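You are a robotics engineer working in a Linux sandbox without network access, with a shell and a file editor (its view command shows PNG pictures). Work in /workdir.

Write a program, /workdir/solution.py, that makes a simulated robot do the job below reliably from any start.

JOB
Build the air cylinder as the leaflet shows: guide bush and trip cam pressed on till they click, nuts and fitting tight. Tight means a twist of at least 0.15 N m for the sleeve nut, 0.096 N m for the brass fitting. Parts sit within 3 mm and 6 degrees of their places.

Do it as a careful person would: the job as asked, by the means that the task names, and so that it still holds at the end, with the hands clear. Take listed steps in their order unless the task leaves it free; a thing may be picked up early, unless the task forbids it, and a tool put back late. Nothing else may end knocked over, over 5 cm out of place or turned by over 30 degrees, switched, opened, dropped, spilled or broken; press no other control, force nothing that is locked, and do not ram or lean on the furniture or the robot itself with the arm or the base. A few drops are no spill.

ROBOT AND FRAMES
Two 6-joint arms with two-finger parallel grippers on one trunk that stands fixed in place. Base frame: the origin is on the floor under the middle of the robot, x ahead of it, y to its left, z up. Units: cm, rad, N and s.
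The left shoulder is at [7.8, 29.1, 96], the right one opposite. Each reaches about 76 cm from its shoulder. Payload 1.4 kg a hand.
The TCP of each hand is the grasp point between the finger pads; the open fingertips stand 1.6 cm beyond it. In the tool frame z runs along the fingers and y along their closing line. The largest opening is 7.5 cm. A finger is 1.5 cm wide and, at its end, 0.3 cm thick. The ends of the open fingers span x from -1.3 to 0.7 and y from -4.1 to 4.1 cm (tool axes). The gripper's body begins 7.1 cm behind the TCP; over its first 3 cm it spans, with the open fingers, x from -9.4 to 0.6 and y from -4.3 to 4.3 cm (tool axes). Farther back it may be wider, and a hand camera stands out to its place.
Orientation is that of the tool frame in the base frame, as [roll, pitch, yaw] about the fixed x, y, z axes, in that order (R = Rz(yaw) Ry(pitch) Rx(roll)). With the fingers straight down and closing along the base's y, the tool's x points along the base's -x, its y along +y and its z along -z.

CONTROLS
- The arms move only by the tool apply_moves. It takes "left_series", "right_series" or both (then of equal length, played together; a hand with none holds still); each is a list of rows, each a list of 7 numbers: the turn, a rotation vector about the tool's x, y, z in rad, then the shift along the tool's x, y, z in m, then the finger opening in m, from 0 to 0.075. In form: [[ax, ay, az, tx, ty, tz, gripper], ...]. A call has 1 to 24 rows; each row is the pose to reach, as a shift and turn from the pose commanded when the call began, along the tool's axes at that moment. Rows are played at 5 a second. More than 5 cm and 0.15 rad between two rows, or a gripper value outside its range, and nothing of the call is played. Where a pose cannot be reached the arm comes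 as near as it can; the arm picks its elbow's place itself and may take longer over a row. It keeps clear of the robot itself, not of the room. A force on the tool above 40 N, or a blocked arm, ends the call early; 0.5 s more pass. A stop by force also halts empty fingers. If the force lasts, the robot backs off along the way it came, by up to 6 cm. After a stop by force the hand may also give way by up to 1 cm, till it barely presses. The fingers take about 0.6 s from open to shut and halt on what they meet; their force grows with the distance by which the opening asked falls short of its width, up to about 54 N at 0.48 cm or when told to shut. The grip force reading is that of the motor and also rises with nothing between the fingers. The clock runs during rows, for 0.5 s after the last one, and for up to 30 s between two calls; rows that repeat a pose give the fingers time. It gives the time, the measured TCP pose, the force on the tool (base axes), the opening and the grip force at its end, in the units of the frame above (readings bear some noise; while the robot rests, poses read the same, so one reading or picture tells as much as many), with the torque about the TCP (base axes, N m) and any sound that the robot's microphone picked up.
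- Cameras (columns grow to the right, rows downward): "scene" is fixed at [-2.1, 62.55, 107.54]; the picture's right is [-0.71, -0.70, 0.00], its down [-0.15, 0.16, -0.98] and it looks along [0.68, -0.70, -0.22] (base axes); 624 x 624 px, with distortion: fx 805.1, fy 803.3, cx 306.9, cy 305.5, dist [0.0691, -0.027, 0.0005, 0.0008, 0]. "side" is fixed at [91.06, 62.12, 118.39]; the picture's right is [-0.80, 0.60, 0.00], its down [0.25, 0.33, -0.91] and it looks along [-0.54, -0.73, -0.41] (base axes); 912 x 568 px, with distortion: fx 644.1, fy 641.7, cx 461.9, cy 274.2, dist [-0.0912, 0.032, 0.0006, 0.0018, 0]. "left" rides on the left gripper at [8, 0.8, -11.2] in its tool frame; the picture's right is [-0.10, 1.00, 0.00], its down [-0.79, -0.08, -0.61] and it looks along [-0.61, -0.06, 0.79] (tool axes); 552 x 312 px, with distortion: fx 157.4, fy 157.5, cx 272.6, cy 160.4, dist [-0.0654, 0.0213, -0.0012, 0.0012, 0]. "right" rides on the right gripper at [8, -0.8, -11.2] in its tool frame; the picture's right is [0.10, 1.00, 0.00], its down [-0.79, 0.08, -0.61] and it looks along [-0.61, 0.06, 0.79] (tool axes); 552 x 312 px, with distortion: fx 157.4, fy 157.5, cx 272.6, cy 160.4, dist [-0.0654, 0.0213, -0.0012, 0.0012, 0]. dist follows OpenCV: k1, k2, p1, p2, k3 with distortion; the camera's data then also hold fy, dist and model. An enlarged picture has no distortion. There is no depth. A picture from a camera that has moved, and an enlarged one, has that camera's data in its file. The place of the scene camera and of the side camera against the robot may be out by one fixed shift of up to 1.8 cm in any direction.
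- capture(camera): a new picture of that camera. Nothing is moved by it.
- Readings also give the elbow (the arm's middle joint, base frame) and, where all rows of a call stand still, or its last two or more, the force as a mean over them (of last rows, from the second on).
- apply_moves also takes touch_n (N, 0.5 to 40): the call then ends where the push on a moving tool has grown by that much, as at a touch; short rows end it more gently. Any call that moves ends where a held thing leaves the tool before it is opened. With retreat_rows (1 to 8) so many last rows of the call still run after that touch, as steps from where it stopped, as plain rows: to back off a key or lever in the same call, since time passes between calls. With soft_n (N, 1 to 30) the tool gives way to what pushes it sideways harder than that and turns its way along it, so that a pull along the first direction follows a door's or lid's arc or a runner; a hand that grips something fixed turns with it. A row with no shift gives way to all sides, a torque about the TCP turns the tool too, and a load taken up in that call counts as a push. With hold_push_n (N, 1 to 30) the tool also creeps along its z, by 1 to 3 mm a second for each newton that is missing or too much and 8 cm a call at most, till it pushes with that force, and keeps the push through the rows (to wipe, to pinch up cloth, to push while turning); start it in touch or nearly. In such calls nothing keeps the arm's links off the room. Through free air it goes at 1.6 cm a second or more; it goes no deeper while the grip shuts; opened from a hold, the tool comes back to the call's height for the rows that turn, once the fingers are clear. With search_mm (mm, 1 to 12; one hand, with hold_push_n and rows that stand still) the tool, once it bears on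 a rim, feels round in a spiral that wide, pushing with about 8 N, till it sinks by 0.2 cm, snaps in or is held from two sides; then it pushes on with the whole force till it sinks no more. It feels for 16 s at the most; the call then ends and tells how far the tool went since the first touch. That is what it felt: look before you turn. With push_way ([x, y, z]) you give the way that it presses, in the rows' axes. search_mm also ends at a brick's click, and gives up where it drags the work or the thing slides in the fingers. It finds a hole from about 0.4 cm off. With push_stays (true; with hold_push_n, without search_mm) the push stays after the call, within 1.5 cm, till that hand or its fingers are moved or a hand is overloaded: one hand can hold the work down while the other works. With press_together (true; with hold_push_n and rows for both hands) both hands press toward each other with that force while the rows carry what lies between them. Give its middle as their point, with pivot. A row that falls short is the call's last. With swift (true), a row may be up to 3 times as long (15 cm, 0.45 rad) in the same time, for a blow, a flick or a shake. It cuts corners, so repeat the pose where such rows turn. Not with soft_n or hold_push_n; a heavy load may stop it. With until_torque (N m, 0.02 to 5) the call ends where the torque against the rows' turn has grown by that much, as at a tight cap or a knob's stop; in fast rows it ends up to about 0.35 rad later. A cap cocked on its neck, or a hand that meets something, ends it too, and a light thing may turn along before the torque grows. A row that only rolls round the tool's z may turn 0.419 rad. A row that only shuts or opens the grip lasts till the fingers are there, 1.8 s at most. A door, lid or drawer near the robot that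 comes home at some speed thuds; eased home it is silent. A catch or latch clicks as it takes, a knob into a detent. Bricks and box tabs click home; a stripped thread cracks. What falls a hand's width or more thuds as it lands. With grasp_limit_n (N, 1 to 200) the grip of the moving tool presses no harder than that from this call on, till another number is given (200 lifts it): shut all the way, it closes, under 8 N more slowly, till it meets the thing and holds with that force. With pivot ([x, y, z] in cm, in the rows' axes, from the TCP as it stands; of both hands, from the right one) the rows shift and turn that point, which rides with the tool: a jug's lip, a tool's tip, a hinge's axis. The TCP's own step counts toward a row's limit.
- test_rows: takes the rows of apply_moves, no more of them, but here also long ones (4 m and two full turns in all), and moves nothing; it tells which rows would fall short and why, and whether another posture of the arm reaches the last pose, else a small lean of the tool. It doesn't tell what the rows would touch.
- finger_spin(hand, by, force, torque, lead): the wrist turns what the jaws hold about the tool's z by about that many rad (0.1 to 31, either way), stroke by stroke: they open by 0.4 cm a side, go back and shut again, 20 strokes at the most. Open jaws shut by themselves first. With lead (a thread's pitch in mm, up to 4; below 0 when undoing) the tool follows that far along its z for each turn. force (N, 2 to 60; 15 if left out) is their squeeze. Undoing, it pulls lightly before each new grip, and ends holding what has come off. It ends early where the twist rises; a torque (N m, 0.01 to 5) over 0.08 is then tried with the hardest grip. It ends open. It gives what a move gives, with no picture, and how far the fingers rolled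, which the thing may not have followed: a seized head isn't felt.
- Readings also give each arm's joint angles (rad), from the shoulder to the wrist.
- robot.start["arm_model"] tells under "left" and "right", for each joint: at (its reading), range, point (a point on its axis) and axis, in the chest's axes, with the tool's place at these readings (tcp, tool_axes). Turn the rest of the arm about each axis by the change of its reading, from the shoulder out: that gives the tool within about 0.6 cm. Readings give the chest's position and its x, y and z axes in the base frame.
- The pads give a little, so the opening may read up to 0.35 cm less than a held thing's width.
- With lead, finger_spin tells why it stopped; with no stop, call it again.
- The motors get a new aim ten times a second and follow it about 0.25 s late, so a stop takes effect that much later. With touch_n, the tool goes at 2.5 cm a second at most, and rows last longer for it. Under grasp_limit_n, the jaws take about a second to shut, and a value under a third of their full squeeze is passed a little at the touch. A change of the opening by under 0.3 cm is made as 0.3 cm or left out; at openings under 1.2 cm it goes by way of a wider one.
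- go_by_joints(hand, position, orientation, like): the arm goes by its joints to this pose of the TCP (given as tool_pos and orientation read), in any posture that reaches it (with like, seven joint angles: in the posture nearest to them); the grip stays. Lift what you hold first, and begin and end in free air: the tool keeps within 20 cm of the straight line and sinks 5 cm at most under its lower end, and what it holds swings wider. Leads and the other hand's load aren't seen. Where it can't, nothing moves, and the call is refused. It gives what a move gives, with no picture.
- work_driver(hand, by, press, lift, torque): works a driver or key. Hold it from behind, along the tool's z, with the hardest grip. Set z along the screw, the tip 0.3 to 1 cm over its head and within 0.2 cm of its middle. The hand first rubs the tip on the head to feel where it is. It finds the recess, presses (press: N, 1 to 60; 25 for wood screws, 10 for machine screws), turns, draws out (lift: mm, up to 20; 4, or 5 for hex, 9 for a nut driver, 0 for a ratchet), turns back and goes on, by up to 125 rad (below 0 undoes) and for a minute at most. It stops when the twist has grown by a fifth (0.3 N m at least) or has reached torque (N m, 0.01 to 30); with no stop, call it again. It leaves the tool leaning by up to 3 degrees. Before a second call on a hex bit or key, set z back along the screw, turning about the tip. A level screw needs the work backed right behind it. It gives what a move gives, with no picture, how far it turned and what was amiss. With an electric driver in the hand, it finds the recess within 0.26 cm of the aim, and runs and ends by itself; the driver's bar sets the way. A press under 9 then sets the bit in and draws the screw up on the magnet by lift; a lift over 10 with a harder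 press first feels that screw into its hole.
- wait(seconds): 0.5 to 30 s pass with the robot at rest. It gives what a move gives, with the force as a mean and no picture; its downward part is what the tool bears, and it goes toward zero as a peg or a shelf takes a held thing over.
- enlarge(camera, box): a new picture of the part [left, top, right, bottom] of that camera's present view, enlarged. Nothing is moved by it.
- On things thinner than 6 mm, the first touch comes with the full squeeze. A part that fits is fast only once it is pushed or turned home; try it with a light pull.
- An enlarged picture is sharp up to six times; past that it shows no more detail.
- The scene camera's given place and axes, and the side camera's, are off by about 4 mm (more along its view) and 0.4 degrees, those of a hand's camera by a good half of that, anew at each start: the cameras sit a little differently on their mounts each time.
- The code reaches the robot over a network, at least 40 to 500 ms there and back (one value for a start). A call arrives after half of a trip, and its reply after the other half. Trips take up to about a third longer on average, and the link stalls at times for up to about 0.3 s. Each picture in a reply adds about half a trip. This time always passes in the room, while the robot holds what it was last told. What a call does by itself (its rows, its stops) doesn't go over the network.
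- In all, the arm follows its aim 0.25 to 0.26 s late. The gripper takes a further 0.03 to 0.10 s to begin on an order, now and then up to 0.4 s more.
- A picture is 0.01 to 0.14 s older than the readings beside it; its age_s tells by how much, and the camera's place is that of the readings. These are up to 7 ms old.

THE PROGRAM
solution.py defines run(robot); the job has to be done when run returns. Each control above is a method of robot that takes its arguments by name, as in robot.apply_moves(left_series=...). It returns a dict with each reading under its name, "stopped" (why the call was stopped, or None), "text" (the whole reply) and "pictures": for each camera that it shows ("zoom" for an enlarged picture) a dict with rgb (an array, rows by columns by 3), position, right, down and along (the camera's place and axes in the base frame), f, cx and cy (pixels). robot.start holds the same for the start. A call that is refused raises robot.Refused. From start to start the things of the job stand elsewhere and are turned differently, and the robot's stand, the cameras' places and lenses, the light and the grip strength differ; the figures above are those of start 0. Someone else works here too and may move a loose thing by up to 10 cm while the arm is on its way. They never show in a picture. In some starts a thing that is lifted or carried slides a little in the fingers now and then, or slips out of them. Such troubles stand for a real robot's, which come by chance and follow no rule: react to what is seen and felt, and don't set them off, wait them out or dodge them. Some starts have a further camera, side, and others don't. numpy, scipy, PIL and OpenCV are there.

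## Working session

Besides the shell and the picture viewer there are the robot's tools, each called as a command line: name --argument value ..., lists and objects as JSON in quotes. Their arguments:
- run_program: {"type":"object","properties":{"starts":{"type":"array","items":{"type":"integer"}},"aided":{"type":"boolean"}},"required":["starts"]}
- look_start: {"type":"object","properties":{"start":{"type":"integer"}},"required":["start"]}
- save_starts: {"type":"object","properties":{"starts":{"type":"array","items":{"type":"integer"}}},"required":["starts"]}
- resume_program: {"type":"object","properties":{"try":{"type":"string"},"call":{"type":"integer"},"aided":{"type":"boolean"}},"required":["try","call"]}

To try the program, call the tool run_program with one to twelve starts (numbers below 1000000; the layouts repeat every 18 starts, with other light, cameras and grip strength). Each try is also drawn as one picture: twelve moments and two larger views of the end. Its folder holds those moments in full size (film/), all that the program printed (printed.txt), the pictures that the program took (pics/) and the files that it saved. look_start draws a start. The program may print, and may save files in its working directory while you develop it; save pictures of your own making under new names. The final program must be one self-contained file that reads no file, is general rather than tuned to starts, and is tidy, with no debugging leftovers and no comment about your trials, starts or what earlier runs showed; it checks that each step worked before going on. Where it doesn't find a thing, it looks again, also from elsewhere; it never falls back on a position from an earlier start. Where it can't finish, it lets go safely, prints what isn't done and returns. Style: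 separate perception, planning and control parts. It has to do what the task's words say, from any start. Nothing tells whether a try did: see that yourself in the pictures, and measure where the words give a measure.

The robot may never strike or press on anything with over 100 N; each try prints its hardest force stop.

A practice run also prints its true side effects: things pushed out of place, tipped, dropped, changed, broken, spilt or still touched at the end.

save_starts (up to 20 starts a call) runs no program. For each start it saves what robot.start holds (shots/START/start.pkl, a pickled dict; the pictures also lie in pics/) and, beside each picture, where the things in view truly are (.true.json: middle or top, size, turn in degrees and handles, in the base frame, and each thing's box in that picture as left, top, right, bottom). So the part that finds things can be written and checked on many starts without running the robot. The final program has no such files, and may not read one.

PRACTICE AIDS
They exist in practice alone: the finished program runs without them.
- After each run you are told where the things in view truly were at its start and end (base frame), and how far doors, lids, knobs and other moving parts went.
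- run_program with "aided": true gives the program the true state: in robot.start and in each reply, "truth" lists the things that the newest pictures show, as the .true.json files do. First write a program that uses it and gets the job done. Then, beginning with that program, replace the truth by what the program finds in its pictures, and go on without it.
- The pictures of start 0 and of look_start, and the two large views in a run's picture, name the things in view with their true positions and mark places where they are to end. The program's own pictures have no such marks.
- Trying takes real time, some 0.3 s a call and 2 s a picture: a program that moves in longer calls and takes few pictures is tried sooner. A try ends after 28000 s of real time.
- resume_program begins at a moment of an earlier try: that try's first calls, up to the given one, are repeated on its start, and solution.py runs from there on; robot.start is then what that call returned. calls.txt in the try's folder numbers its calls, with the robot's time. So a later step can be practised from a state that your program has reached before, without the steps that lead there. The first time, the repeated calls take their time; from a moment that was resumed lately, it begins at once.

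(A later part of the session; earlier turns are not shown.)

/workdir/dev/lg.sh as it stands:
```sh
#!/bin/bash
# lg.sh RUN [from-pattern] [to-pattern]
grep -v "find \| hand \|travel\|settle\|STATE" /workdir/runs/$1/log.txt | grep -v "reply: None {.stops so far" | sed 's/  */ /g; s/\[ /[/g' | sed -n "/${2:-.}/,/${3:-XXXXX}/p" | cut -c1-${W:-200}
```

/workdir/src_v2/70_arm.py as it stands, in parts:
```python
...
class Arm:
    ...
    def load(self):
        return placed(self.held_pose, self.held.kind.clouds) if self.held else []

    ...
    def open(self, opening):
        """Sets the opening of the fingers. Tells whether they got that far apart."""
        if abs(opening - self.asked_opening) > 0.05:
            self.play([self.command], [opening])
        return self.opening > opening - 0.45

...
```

View /tmp/a.png

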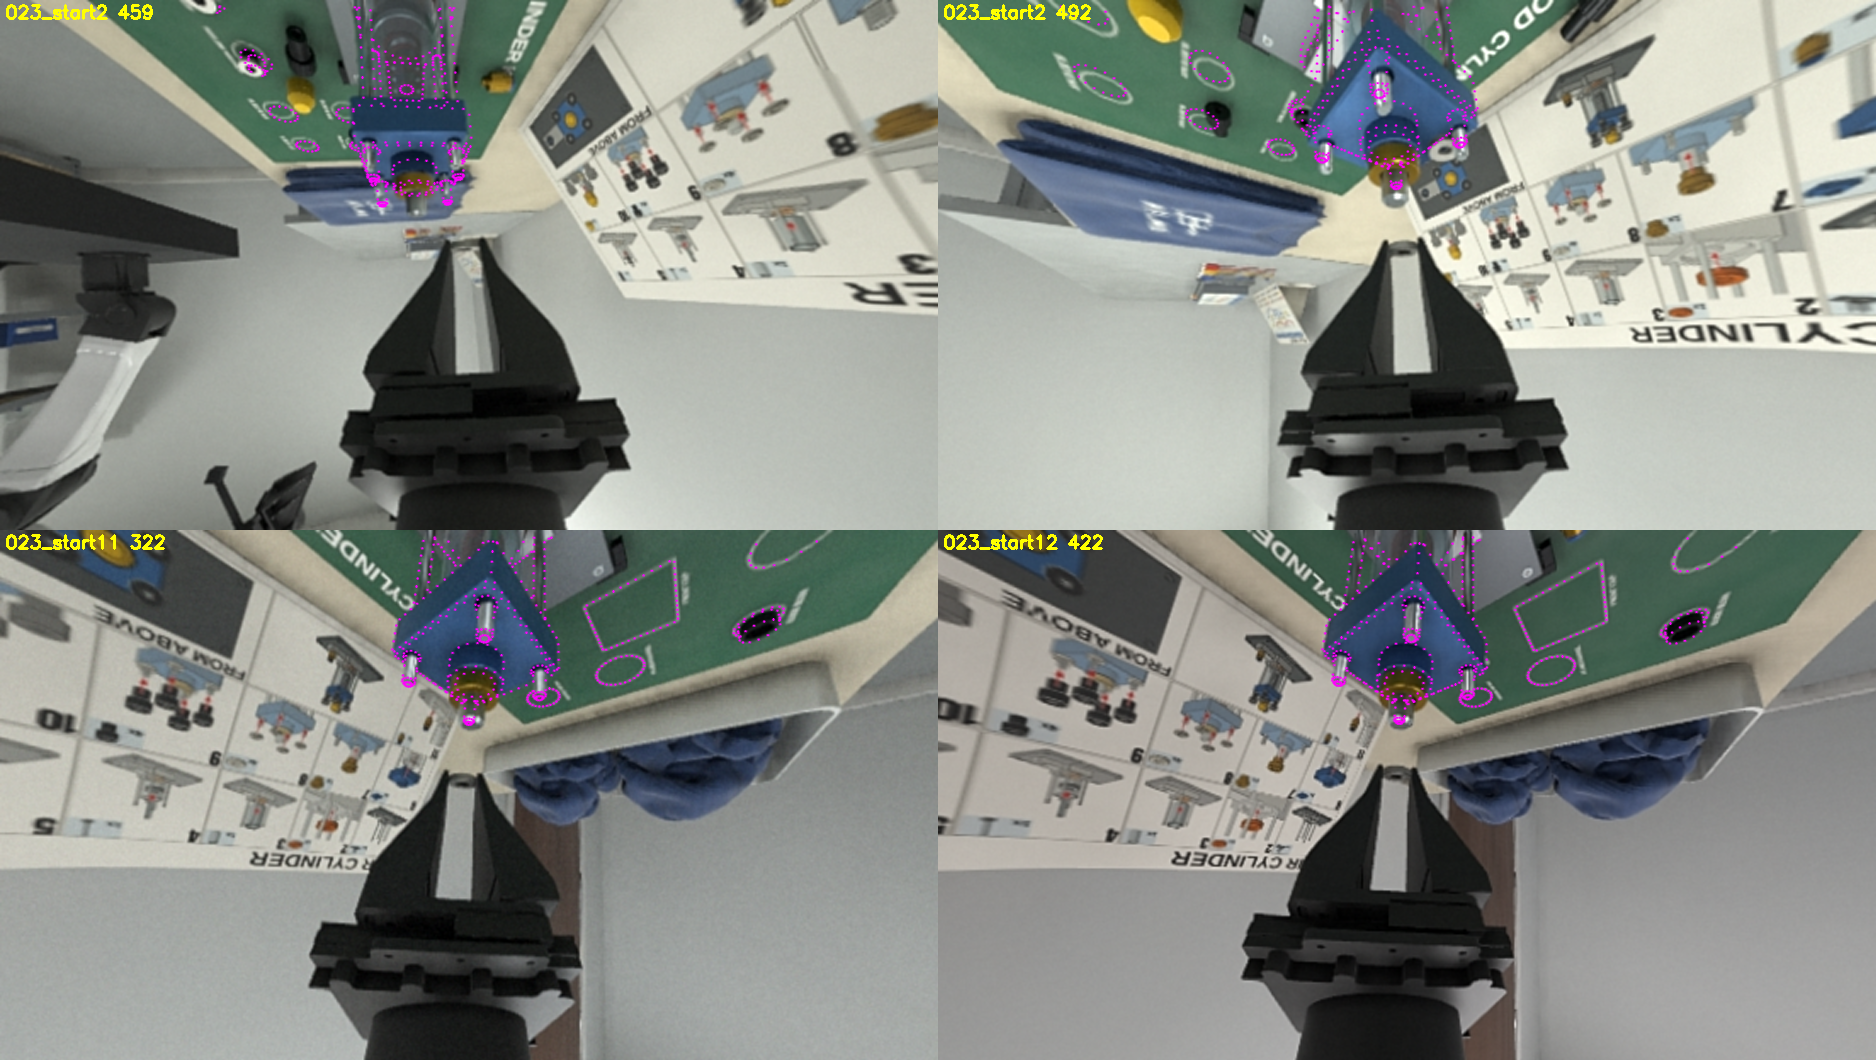

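```bash
cd /workdir; awk '$1>=417 && $1<=437' runs/023_start12/trace.txt | sed 's/  */ /g; s/\[ /[/g' | cut -c1-260; grep -E "#4(1[6-9]|2[0-9]|3[0-5]) " runs/023_start12/log.txt | sed 's/  */ /g; s/\[ /[/g' | cut -c1-170;  grep -E "#3(1[6-9]|2[0-9]|3[0-2]) " runs/023_start11/log.txt | sed 's/  */ /g; s/\[ /[/g' | cut -c1-170; python3 - <<'E'
import pickle,numpy as np
for run,a,b in(('023_start12',417,437),('023_start11',317,332)):
  f=open(f'/workdir/runs/{run}/replies.pkl','rb'); o=None
  while True:
    try: n,c,ar,r,cmd=pickle.load(f)
    except EOFError: break
    T=r.get('truth') or []
    if a<=n<=b:
        w=max((t for t in T if 'washer' in t['name']),key=lambda t:t['centre'][2],default=None)
        print(n,c,r['right_tool_pos'],r['right_wrist_force'],w and (w['centre'],w['tilt']))
E
```

```text
417 651.4 apply_moves right 3 [-0.005 0.001 -0.001 -1.675 -0.09 -1.866 0. ] {} pos [41.27, 3.69, 79.92] F [-0.4, 0.2, -0.4] T [0.04, 0.01, 0.02] w 1.51 14.5 None {}
418 655.8 apply_moves right 17 [0.51 -0.032 0.6 -8.931 -14.147 -11.347 0. ] {} pos [55.42, 3.14, 94.55] F [-3.4, -2.8, -1.7] T [0.04, -0.03, 0.04] w 1.51 14.7 None {}
423 659.9 apply_moves right 6 [-0.001 0.002 -0. 1.746 0.072 2.33 0. ] {} pos [55.46, 3.35, 91.62] F [1.7, 0.3, 0.0] T [0.01, 0.0, -0.01] w 1.51 14.5 None {}
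424 661.4 apply_moves right 4 [0. -0. -0. -0.217 -0.152 0.083 0. ] {} pos [55.73, 3.52, 91.66] F [1.3, -0.6, -0.4] T [-0.01, 0.01, 0.04] w 1.51 14.7 None {}
425 662.9 apply_moves right 4 [0. 0. -0. -0.006 -0.07 -0.048 0. ] {} pos [55.63, 3.4, 91.51] F [1.1, 0.7, 0.7] T [0.0, 0.03, 0.01] w 1.51 14.9 None {}
426 664.5 apply_moves right 4 [0. -0. -0. -0.134 -0.06 -0.05 0. ] {} pos [55.87, 3.42, 91.76] F [1.0, 0.4, 1.0] T [-0.02, 0.02, -0.02] w 1.51 15.3 None {}
427 666.0 apply_moves right 4 [-0. 0. 0. 0.038 0.025 -0.01 0. ] {} pos [55.84, 3.37, 91.72] F [1.6, -0.3, 0.9] T [-0.05, -0.02, -0.03] w 1.51 14.9 None {}
428 667.5 apply_moves right 4 [-0. 0. 0. 0.004 0.032 -0.005 0. ] {} pos [55.71, 3.49, 91.56] F [-2.6, -1.6, -1.4] T [-0.01, -0.02, 0.05] w 1.51 14.6 None {}
429 668.9 apply_moves right 3 [0. -0. 0. 0.789 -0.02 0.905 0. ] {'touch_n': 15} pos [55.96, 3.48, 91.04] F [2.4, 0.5, 5.9] T [-0.08, 0.06, 0.0] w 1.54 15.1 None {}
430 673.2 apply_moves right 18 [-0. 0. -0. -0.139 0.004 -0.159 0. ] {} pos [56.03, 3.54, 91.07] F [0.6, 0.5, 4.0] T [-0.05, 0.05, -0.03] w 1.51 14.3 None {}
431 674.2 apply_moves right 1 [0. -0. 0. 0.139 -0.004 0.159 0. ] {'touch_n': 15} pos [56.08, 3.49, 90.97] F [-2.0, -2.8, 5.1] T [-0.06, -0.01, 0.0] w 1.51 14.6 None {}
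436 677.1 apply_moves right 1 [0. 0. 0. 0. 0. 0. 3.] {} pos [55.96, 3.44, 90.72] F [0.2, 0.1, 0.4] T [0.03, 0.02, -0.02] w 3.02 0.0 None {'heard': 'thud'}
437 678.8 apply_moves right 5 [-0.002 -0.006 -0.003 -2.697 -0.049 -2.894 3. ] {} pos [55.87, 3.52, 94.55] F [-2.6, -2.2, -0.4] T [0.0, 0.01, -0.04] w 3.02 0.1 None {}
1338 650 #416 grip width 1.51 of 1.60 force 14.3
1343 656 #418 travel right 3 q [0.556 0.843 0.897 0.677 -0.17 -0.168] lag [-0.248 0.019 -0.071 -0.001 -0.002 0.006]
1344 656 #420 hand right doubt 0.17 share 0.65 found 239 [0.04 -0.108 0.015 0.001 -0.001 -0.001]
1348 656 #422 held washer merit 0.87 n 207 [0.086 0.015 -0.208 -0.005 0. 0.004] | at [1.83 1.96 18.03] tilt 0.2 | true [1.9 2. 18. ] tilt 2
1351 660 #423 settle right [0.326 0.058 0.101]
1352 661 #424 settle right [0.05 -0.114 0.065]
1353 663 #425 settle right [0.157 0.011 0.212]
1354 664 #426 settle right [-0.09 -0.016 -0.036]
1356 666 #427 settle right [-0.055 0.034 0.003]
1375 674 #433 hand right doubt 0.16 share 0.59 found 325 [-0.173 0.087 0.08 0.002 -0.002 -0.001]
1380 674 #435 held washer merit 0.79 n 66 [-0.057 0.002 0.162 0.02 0.073 -0.018] | at [2.46 2.49 14.48] tilt 3.7 | true [2.5 2.5 14.6] tilt 41
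1380 674 #435 insert 0 miss [0.256 0.277 0.48 ] stirred True caught True F [-2.0, -2.8, 5.1]
 938 444 #316 grip width 1.53 of 1.60 force 13.2
 944 449 #318 travel right 3 q [0.491 0.717 1.108 0.587 -0.15 -0.183] lag [-0.028 0.022 0.132 0.004 -0.007 0.002]
 946 449 #320 hand right doubt 0.17 share 0.63 found 228 [0.049 -0.11 -0.009 0.001 -0.001 -0.002]
 951 449 #322 held washer merit 0.74 n 271 [0.02 -0.022 -0.332 -0.01 -0.007 0.009] | at [2.06 1.88 18.32] tilt 0.9 | true [2.3 2.1 18.2] tilt 2
 953 453 #323 settle right [0.095 -0.033 -0.105]
 955 454 #324 settle right [-0.025 0.017 -0.126]
 973 461 #329 hand right doubt 0.16 share 0.61 found 332 [-0.035 0.065 0.126 -0.001 0. -0.002]
 977 461 #331 held washer merit 0.72 n 80 [-0.226 0.028 0.317 0.001 0.038 -0.001] | at [2.95 2.82 14.48] tilt 0.6 | true [3. 2.8 14.5] tilt 28
 977 461 #331 insert 0 miss [0.747 0.616 0.484] stirred True caught True F [-2.5, 0.3, 1.3]
 980 464 #332 reply: None {'heard': 'thud'}
417 apply_moves [41.27, 3.69, 79.92] [-0.4, 0.2, -0.4] ([41.6, 3.6, 78.2], 0)
418 apply_moves [55.42, 3.14, 94.55] [-3.4, -2.8, -1.7] ([56.1, 3.0, 92.8], 2)Traceback (most recent call last):
  File "<stdin>", line 10, in <module>
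KeyError: 'right_tool_pos'
```

```bash
cd /workdir; export OMP_NUM_THREADS=1 OPENBLAS_NUM_THREADS=1; grep -h "find " runs/023_start11/log.txt runs/023_start12/log.txt runs/023_start2/log.txt runs/023_start0/log.txt runs/023_start13/log.txt | grep -v "#5[0-9] " | sed 's/  */ /g' | cut -c1-230 | awk 'NR%3==1'; W=150 dev/lg.sh 023_start0 "STEP 6 " "no way" | grep -v "check "; W=150 dev/lg.sh 023_start13 "STEP 4 " "no way" | grep -v "check "
```

```text
1095 519 #395 find washer False [(0.73, [19.0, -16.8, 0.0], [1.0, 0.0, -0.1]), (0.66, [19.3, -20.8, -0.4], [0.7, 0.0, 0.7]), (0.64, [17.8, 17.6, 0.0], [-1.0, -0.0, 0.1]), (1.32, [6.5, 5.0, 0.2], [0.0, -0.0, 1.0])]
1370 706 #549 find washer False [(1.3, [6.5, 5.0, 0.2], [-0.0, -0.0, 1.0])]
1673 883 #697 find washer False [(0.6, [18.9, -22.2, -0.1], [0.7, -0.2, 0.7]), (0.57, [18.0, 17.7, -0.3], [-0.6, 0.0, -0.8]), (0.69, [19.0, -16.1, 0.0], [-1.0, -0.0, 0.1]), (0.5, [17.8, 13.6, 0.2], [0.9, 0.2, -0.4]), (0.56, [10.5,
1502 743 #499 find washer False [(0.73, [18.2, -14.9, -0.1], [-0.7, 0.0, -0.7]), (0.71, [18.2, -17.7, -0.1], [0.6, -0.0, 0.8]), (1.31, [7.3, 7.9, 0.2], [0.0, -0.0, 1.0])]
1780 949 #656 find washer False [(0.71, [19.0, 13.7, -0.3], [0.7, -0.0, 0.7]), (0.57, [18.4, -12.1, 0.0], [0.5, -0.7, 0.5]), (0.59, [18.3, -16.0, 0.0], [1.0, -0.2, 0.0]), (1.31, [7.3, 7.9, 0.2], [-0.0, -0.0, -1.0])]
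2057 1146 #805 find washer False [(0.79, [18.3, -14.3, -0.2], [0.7, -0.0, 0.7]), (1.28, [7.3, 7.9, 0.2], [0.0, 0.0, -1.0])]
1626 853 #565 find washer False [(0.68, [16.9, 18.5, 0.1], [-0.8, -0.1, 0.6]), (0.62, [16.4, -15.4, 0.1], [0.3, -0.9, -0.3]), (0.67, [16.6, -11.9, 0.1], [0.8, -0.5, -0.2]), (0.75, [16.9, 14.8, -0.2], [0.6, 0.0, 0.8]), (0.35, [16.5
1957 1072 #705 find washer False [(0.62, [16.9, 18.4, 0.1], [-0.7, 0.5, 0.5]), (0.55, [16.5, -11.8, 0.1], [-0.7, 0.5, 0.5]), (0.52, [16.2, -8.7, 0.2], [0.7, -0.0, 0.7]), (0.51, [17.0, 21.2, 0.1], [0.8, -0.3, -0.4]), (0.51, [16.5, 
2366 1366 #890 find washer False [(0.61, [17.0, 21.5, 0.1], [-0.5, 0.8, -0.0]), (0.72, [16.5, -12.9, 0.7], [0.5, -0.0, 0.9]), (0.77, [17.2, 16.3, -0.4], [0.6, -0.0, 0.8]), (0.7, [16.3, -8.9, 0.9], [-0.5, 0.0, -0.9]), (0.63, [16.5,
2652 1619 #1052 find washer False [(0.57, [17.2, 19.5, -0.3], [0.3, 0.5, 0.8]), (0.52, [16.3, -8.5, 0.2], [-0.4, 0.9, 0.3]), (0.61, [16.1, -17.6, -0.0], [0.6, -0.2, 0.8]), (0.58, [16.4, -10.7, 0.2], [0.4, -0.9, -0.3]), (0.64, [16.
1243 701 #433 find guide bush False [(1.13, [7.2, 1.2, 0.9], [0.0, -0.0, -1.0])]
1603 962 #588 find guide bush False [(1.11, [7.2, 1.2, 0.9], [0.0, -0.0, -1.0])]
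1950 1239 #746 find guide bush False [(1.12, [7.2, 1.2, 0.9], [0.0, -0.0, -1.0])]
1507 791 #497 find guide bush False [(1.12, [-23.8, 23.8, 0.1], [0.0, -0.0, -1.0])]
1854 1058 #648 find guide bush False [(1.11, [-23.8, 23.8, 0.1], [-0.0, -0.1, -1.0])]
2201 1322 #802 find guide bush False [(1.08, [-23.8, 23.8, 0.1], [0.0, -0.0, -1.0])]
 718 384 #237 STEP 6 press on the guide bush
 718 384 #237 misfit guide bush 76.96 
 718 384 #237 PLAN guide bush 1.8 [r t49 l50 r2 c0.1 at [-7.3 17.8 0.9]] [r t50 l50 r5 c1.0 at [0. 0. 14.5]]
 774 406 #245 lying guide bush merit 0.88 [0.014 0.011 0.006 0.001 0.016 -0. ] | at [-7.3 17.81 0.93] tilt 0.9 | true [-7.3 17.8 0.9] tilt 0
 782 417 #248 grip width 2.20 of 2.30 force 15.9
 801 424 #254 held guide bush merit 0.60 n 683 [-0.26 0.109 0.183 -0.005 -0.007 0.006] | at [0.05 0.41 19.01] tilt 0.6 | true [-0.1 0.1 18.9] tilt 1
 802 424 #254 guide piston merit 0.91 n 263 [-0.01 -0.017 0.016 -0.009 0.005 -0. ] | at [0.07 -0.16 10.41] tilt 0.1 | true [0. -0.1 10.4] tilt 0
 864 450 #267 held guide bush merit 0.33 n 657 [-0.284 -0.146 0.111 -0.084 -0.131 0.084] | at [1.73 0.6 16.28] tilt 13.2 | true [1.4 -0.2 16.5] tilt 2
 865 450 #267 held guide bush merit 0.50 n 560 [0.021 -0.456 -0.583 -0.05 0.189 0.058] | at [1.42 -0.14 16.45] tilt 7.3 | true [1.4 -0.2 16.5] tilt 21
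 865 450 #267 insert 0 miss [1.454 0.706 1.648] stirred True caught True F [1.4, -0.9, 5.6]
 876 456 #268 reply: None {'heard': 'thud'}
 886 458 #273 lying guide bush merit 0.44 [0.258 0.492 1.735 0.412 0.008 -0. ] | at [0.26 0.49 16.2 ] tilt 23.6 | true [7.2 1.2 0.9] tilt 180
 898 458 #277 lying guide bush merit 0.49 [-0.073 0.041 -0.825 -0.186 -0.007 0. ] | at [-0.07 0.04 13.65] tilt 10.7 | true [7.2 1.2 0.9] tilt 180
 898 458 #277 SETBACK the guide bush is not where it should be
1000 532 #331 misfit guide bush 44.85 
1017 532 #331 misfit guide bush 44.85 
1017 532 #331 SETBACK no way is found to bring the guide bush to its place
 561 291 #193 STEP 4 put in a spring
 561 291 #193 misfit spring 12.50 
 565 291 #193 PLAN spring 2.9 [r t40 l40 r4 c0.1 at [7.6 -8.3 2.9]] [r t40 l40 r10 c2.9 at [0. 0. 10.8]]
 578 303 #199 lying spring merit 0.84 [0.08 0.136 -0.032 0.002 0.001 0. ] | at [7.66 -8.18 2.85] tilt 0.5 | true [7.6 -8.3 3. ] tilt 0
 588 313 #203 grip width 2.36 of 2.40 force 12.5
 602 318 #209 held spring merit 0.74 n 485 [-0.151 0. -0.101 -0.029 -0.02 0.023] | at [-0.05 -0.36 20.84] tilt 2.7 | true [-0.1 -0.4 20.9] tilt 3
 603 318 #209 guide piston merit 0.90 n 262 [-0.008 -0.051 -0.004 -0.002 0.002 0. ] | at [0.15 0.04 10.41] tilt 0.9 | true [0.1 0. 10.4] tilt 0
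 661 330 #216 held spring merit 0.72 n 110 [-0.1 0.057 0.148 -0.042 -0.101 0.031] | at [0.12 0.17 10.92] tilt 6.9 | true [0. 0. 11.] tilt 4
 661 330 #216 insert 0 miss [0.121 0.557 0.188] stirred False caught True F [0.1, -0.8, 1.4]
 693 336 #222 lying spring merit 1.06 [0.155 -0.108 0.348 0.074 -0.062 -0. ] | at [0.15 -0.11 8.9 ] tilt 5.5 | true [0. -0.3 9.1] tilt 0
 693 336 #222 misfit spring 0.44 IN
 693 336 #222 STEP 5 put in a front cap
 693 336 #222 misfit front cap 63.24 
 693 336 #222 PLAN front cap 0.6 [r t30 l30 r2 c0.0 at [-5. 15. 1.6]] [r t29 l30 r7 c0.6 at [0. 0. 12.8]]
 721 344 #228 lying front cap merit 0.84 [-0.005 0.003 0.029 0.001 -0. 0. ] | at [-5.01 15. 1.6 ] tilt 0.1 | true [-5. 15. 1.6] tilt 0
 729 352 #231 grip width 5.78 of 5.80 force 24.3
 746 357 #237 held front cap merit 0.74 n 1635 [-0.136 0.002 -0.163 0.001 0.001 0. ] | at [-0.44 0.44 19.51] tilt 0.7 | true [-0.4 0.4 19.5] tilt 1
 789 374 #247 held front cap merit 0.75 n 1384 [-0.002 0.002 -0.021 0.004 0.003 -0.002] | at [0.07 -0. 13.22] tilt 0.6 | true [0.1 0. 13.2] tilt 0
 789 374 #247 insert 0 miss [0.054 -0.009 0.422] stirred True caught True F [-0.9, 1.0, 4.3]
 812 382 #253 lying front cap merit 0.83 [-0.001 -0.028 0.417 0.003 -0.005 -0.003] | at [-0. -0.03 13.22] tilt 0.3 | true [0. 0. 13.2] tilt 0
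 812 382 #253 misfit front cap 1.67 
 814 382 #253 PLAN front cap 0.9 [r t30 l30 r8 c0.3 at [-0. -0. 13.2]] [r t29 l30 r7 c0.6 at [0. 0. 12.8]]
 827 392 #258 lying front cap merit 0.82 [-0.004 0.008 0.001 0. -0.001 0.001] | at [-0.01 -0.02 13.22] tilt 0.4 | true [0. 0. 13.2] tilt 0
 838 404 #262 grip width 5.78 of 5.80 force 22.3
 854 407 #268 held front cap merit 0.67 n 1704 [0.103 0.003 0.063 0.01 0.009 0.003] | at [-0.34 -0.08 19.47] tilt 1.2 | true [-0.3 -0.1 19.5] tilt 1
 891 423 #277 held front cap merit 0.72 n 1460 [0.01 0.001 0.003 -0.003 0. 0. ] | at [0.06 0.01 13.22] tilt 0.4 | true [0.1 0. 13.2] tilt 0
 891 423 #277 insert 0 miss [0.061 0.001 0.421] stirred True caught True F [0.5, 0.4, 4.3]
 913 430 #283 lying front cap merit 0.84 [0.013 -0.055 0.415 0.004 -0.007 0.003] | at [0.01 -0.06 13.22] tilt 0.5 | true [0. 0. 13.2] tilt 0
 913 430 #283 misfit front cap 1.66 
 915 430 #283 PLAN front cap 1.0 [r t30 l30 r8 c0.4 at [0. -0.1 13.2]] [r t29 l30 r7 c0.6 at [0. 0. 12.8]]
 928 440 #288 lying front cap merit 0.65 [-0.006 -0.003 0.007 -0.001 0. 0. ] | at [0.01 -0.06 13.22] tilt 0.4 | true [0. 0. 13.2] tilt 0
 938 452 #292 grip width 5.78 of 5.80 force 23.9
 954 456 #298 held front cap merit 0.83 n 1674 [0.01 0.007 -0.057 0.001 0.002 0.002] | at [-0.18 -0.08 19.61] tilt 1.0 | true [-0.2 -0.1 19.6] tilt 1
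 999 472 #307 held front cap merit 0.77 n 1398 [0.009 0.001 -0.023 0.002 -0.001 0.001] | at [0.08 -0. 13.22] tilt 0.7 | true [0.1 0. 13.2] tilt 1
 999 472 #307 insert 0 miss [0.06 -0.007 0.422] stirred True caught True F [-0.8, -0.1, 2.7]
1025 479 #313 lying front cap merit 0.86 [-0.045 -0.033 0.413 0.004 -0.009 -0.003] | at [-0.04 -0.03 13.21] tilt 0.6 | true [0. 0. 13.2] tilt 1
1025 479 #313 misfit front cap 1.65 
1026 479 #313 PLAN front cap 0.9 [r t30 l30 r8 c0.3 at [-0. -0. 13.2]] [r t29 l30 r7 c0.6 at [0. 0. 12.8]]
1041 489 #318 lying front cap merit 0.83 [-0.003 0.013 -0.006 0. 0.001 0.001] | at [-0.05 -0.02 13.21] tilt 0.6 | true [0. 0. 13.2] tilt 1
1049 499 #321 grip width 5.78 of 5.80 force 23.0
1065 503 #327 held front cap merit 0.82 n 1703 [0.086 0.004 -0.016 0.003 0.004 0.002] | at [-0.28 -0.08 19.52] tilt 0.9 | true [-0.3 -0.1 19.5] tilt 1
1105 520 #337 held front cap merit 0.74 n 1395 [0.007 0.002 -0.014 0.001 0. -0.002] | at [0.08 0.03 13.22] tilt 0.6 | true [0.1 0. 13.2] tilt 0
1105 520 #337 insert 0 miss [0.075 0.019 0.418] stirred True caught True F [-1.9, -0.2, 3.4]
1126 527 #343 lying front cap merit 0.84 [0.066 -0.005 0.41 0.011 -0.004 -0.002] | at [0.07 -0. 13.21] tilt 0.7 | true [0.1 0. 13.2] tilt 1
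1126 527 #343 misfit front cap 1.64 IN
1126 527 #343 STEP 6 press on the guide bush
1126 527 #343 misfit guide bush 134.49 
1160 527 #343 misfit guide bush 134.49 
1160 527 #343 SETBACK no way is found to bring the guide bush to its place
```

```bash
cd /workdir && ls && wc -l src/*.py
```

```text
build.sh
cases
dev
pics
runs
shots
solution.py
src
src_v1
src_v2
start0
    19 src/00_head.py
   239 src/10_geometry.py
    65 src/20_kit.py
    77 src/25_parts.py
    40 src/27_hand.py
    39 src/28_job.py
   262 src/30_vision.py
    85 src/35_fitting.py
   203 src/37_finding.py
    23 src/38_room.py
    81 src/39_scene.py
   156 src/50_kinematics.py
   139 src/55_paths.py
    38 src/58_viewpoints.py
   298 src/60_grasps.py
    63 src/62_turning.py
   192 src/70_arm.py
   131 src/75_eyes.py
   138 src/80_survey.py
   164 src/85_handling.py
   159 src/87_fastening.py
   126 src/90_job.py
  2737 total
```

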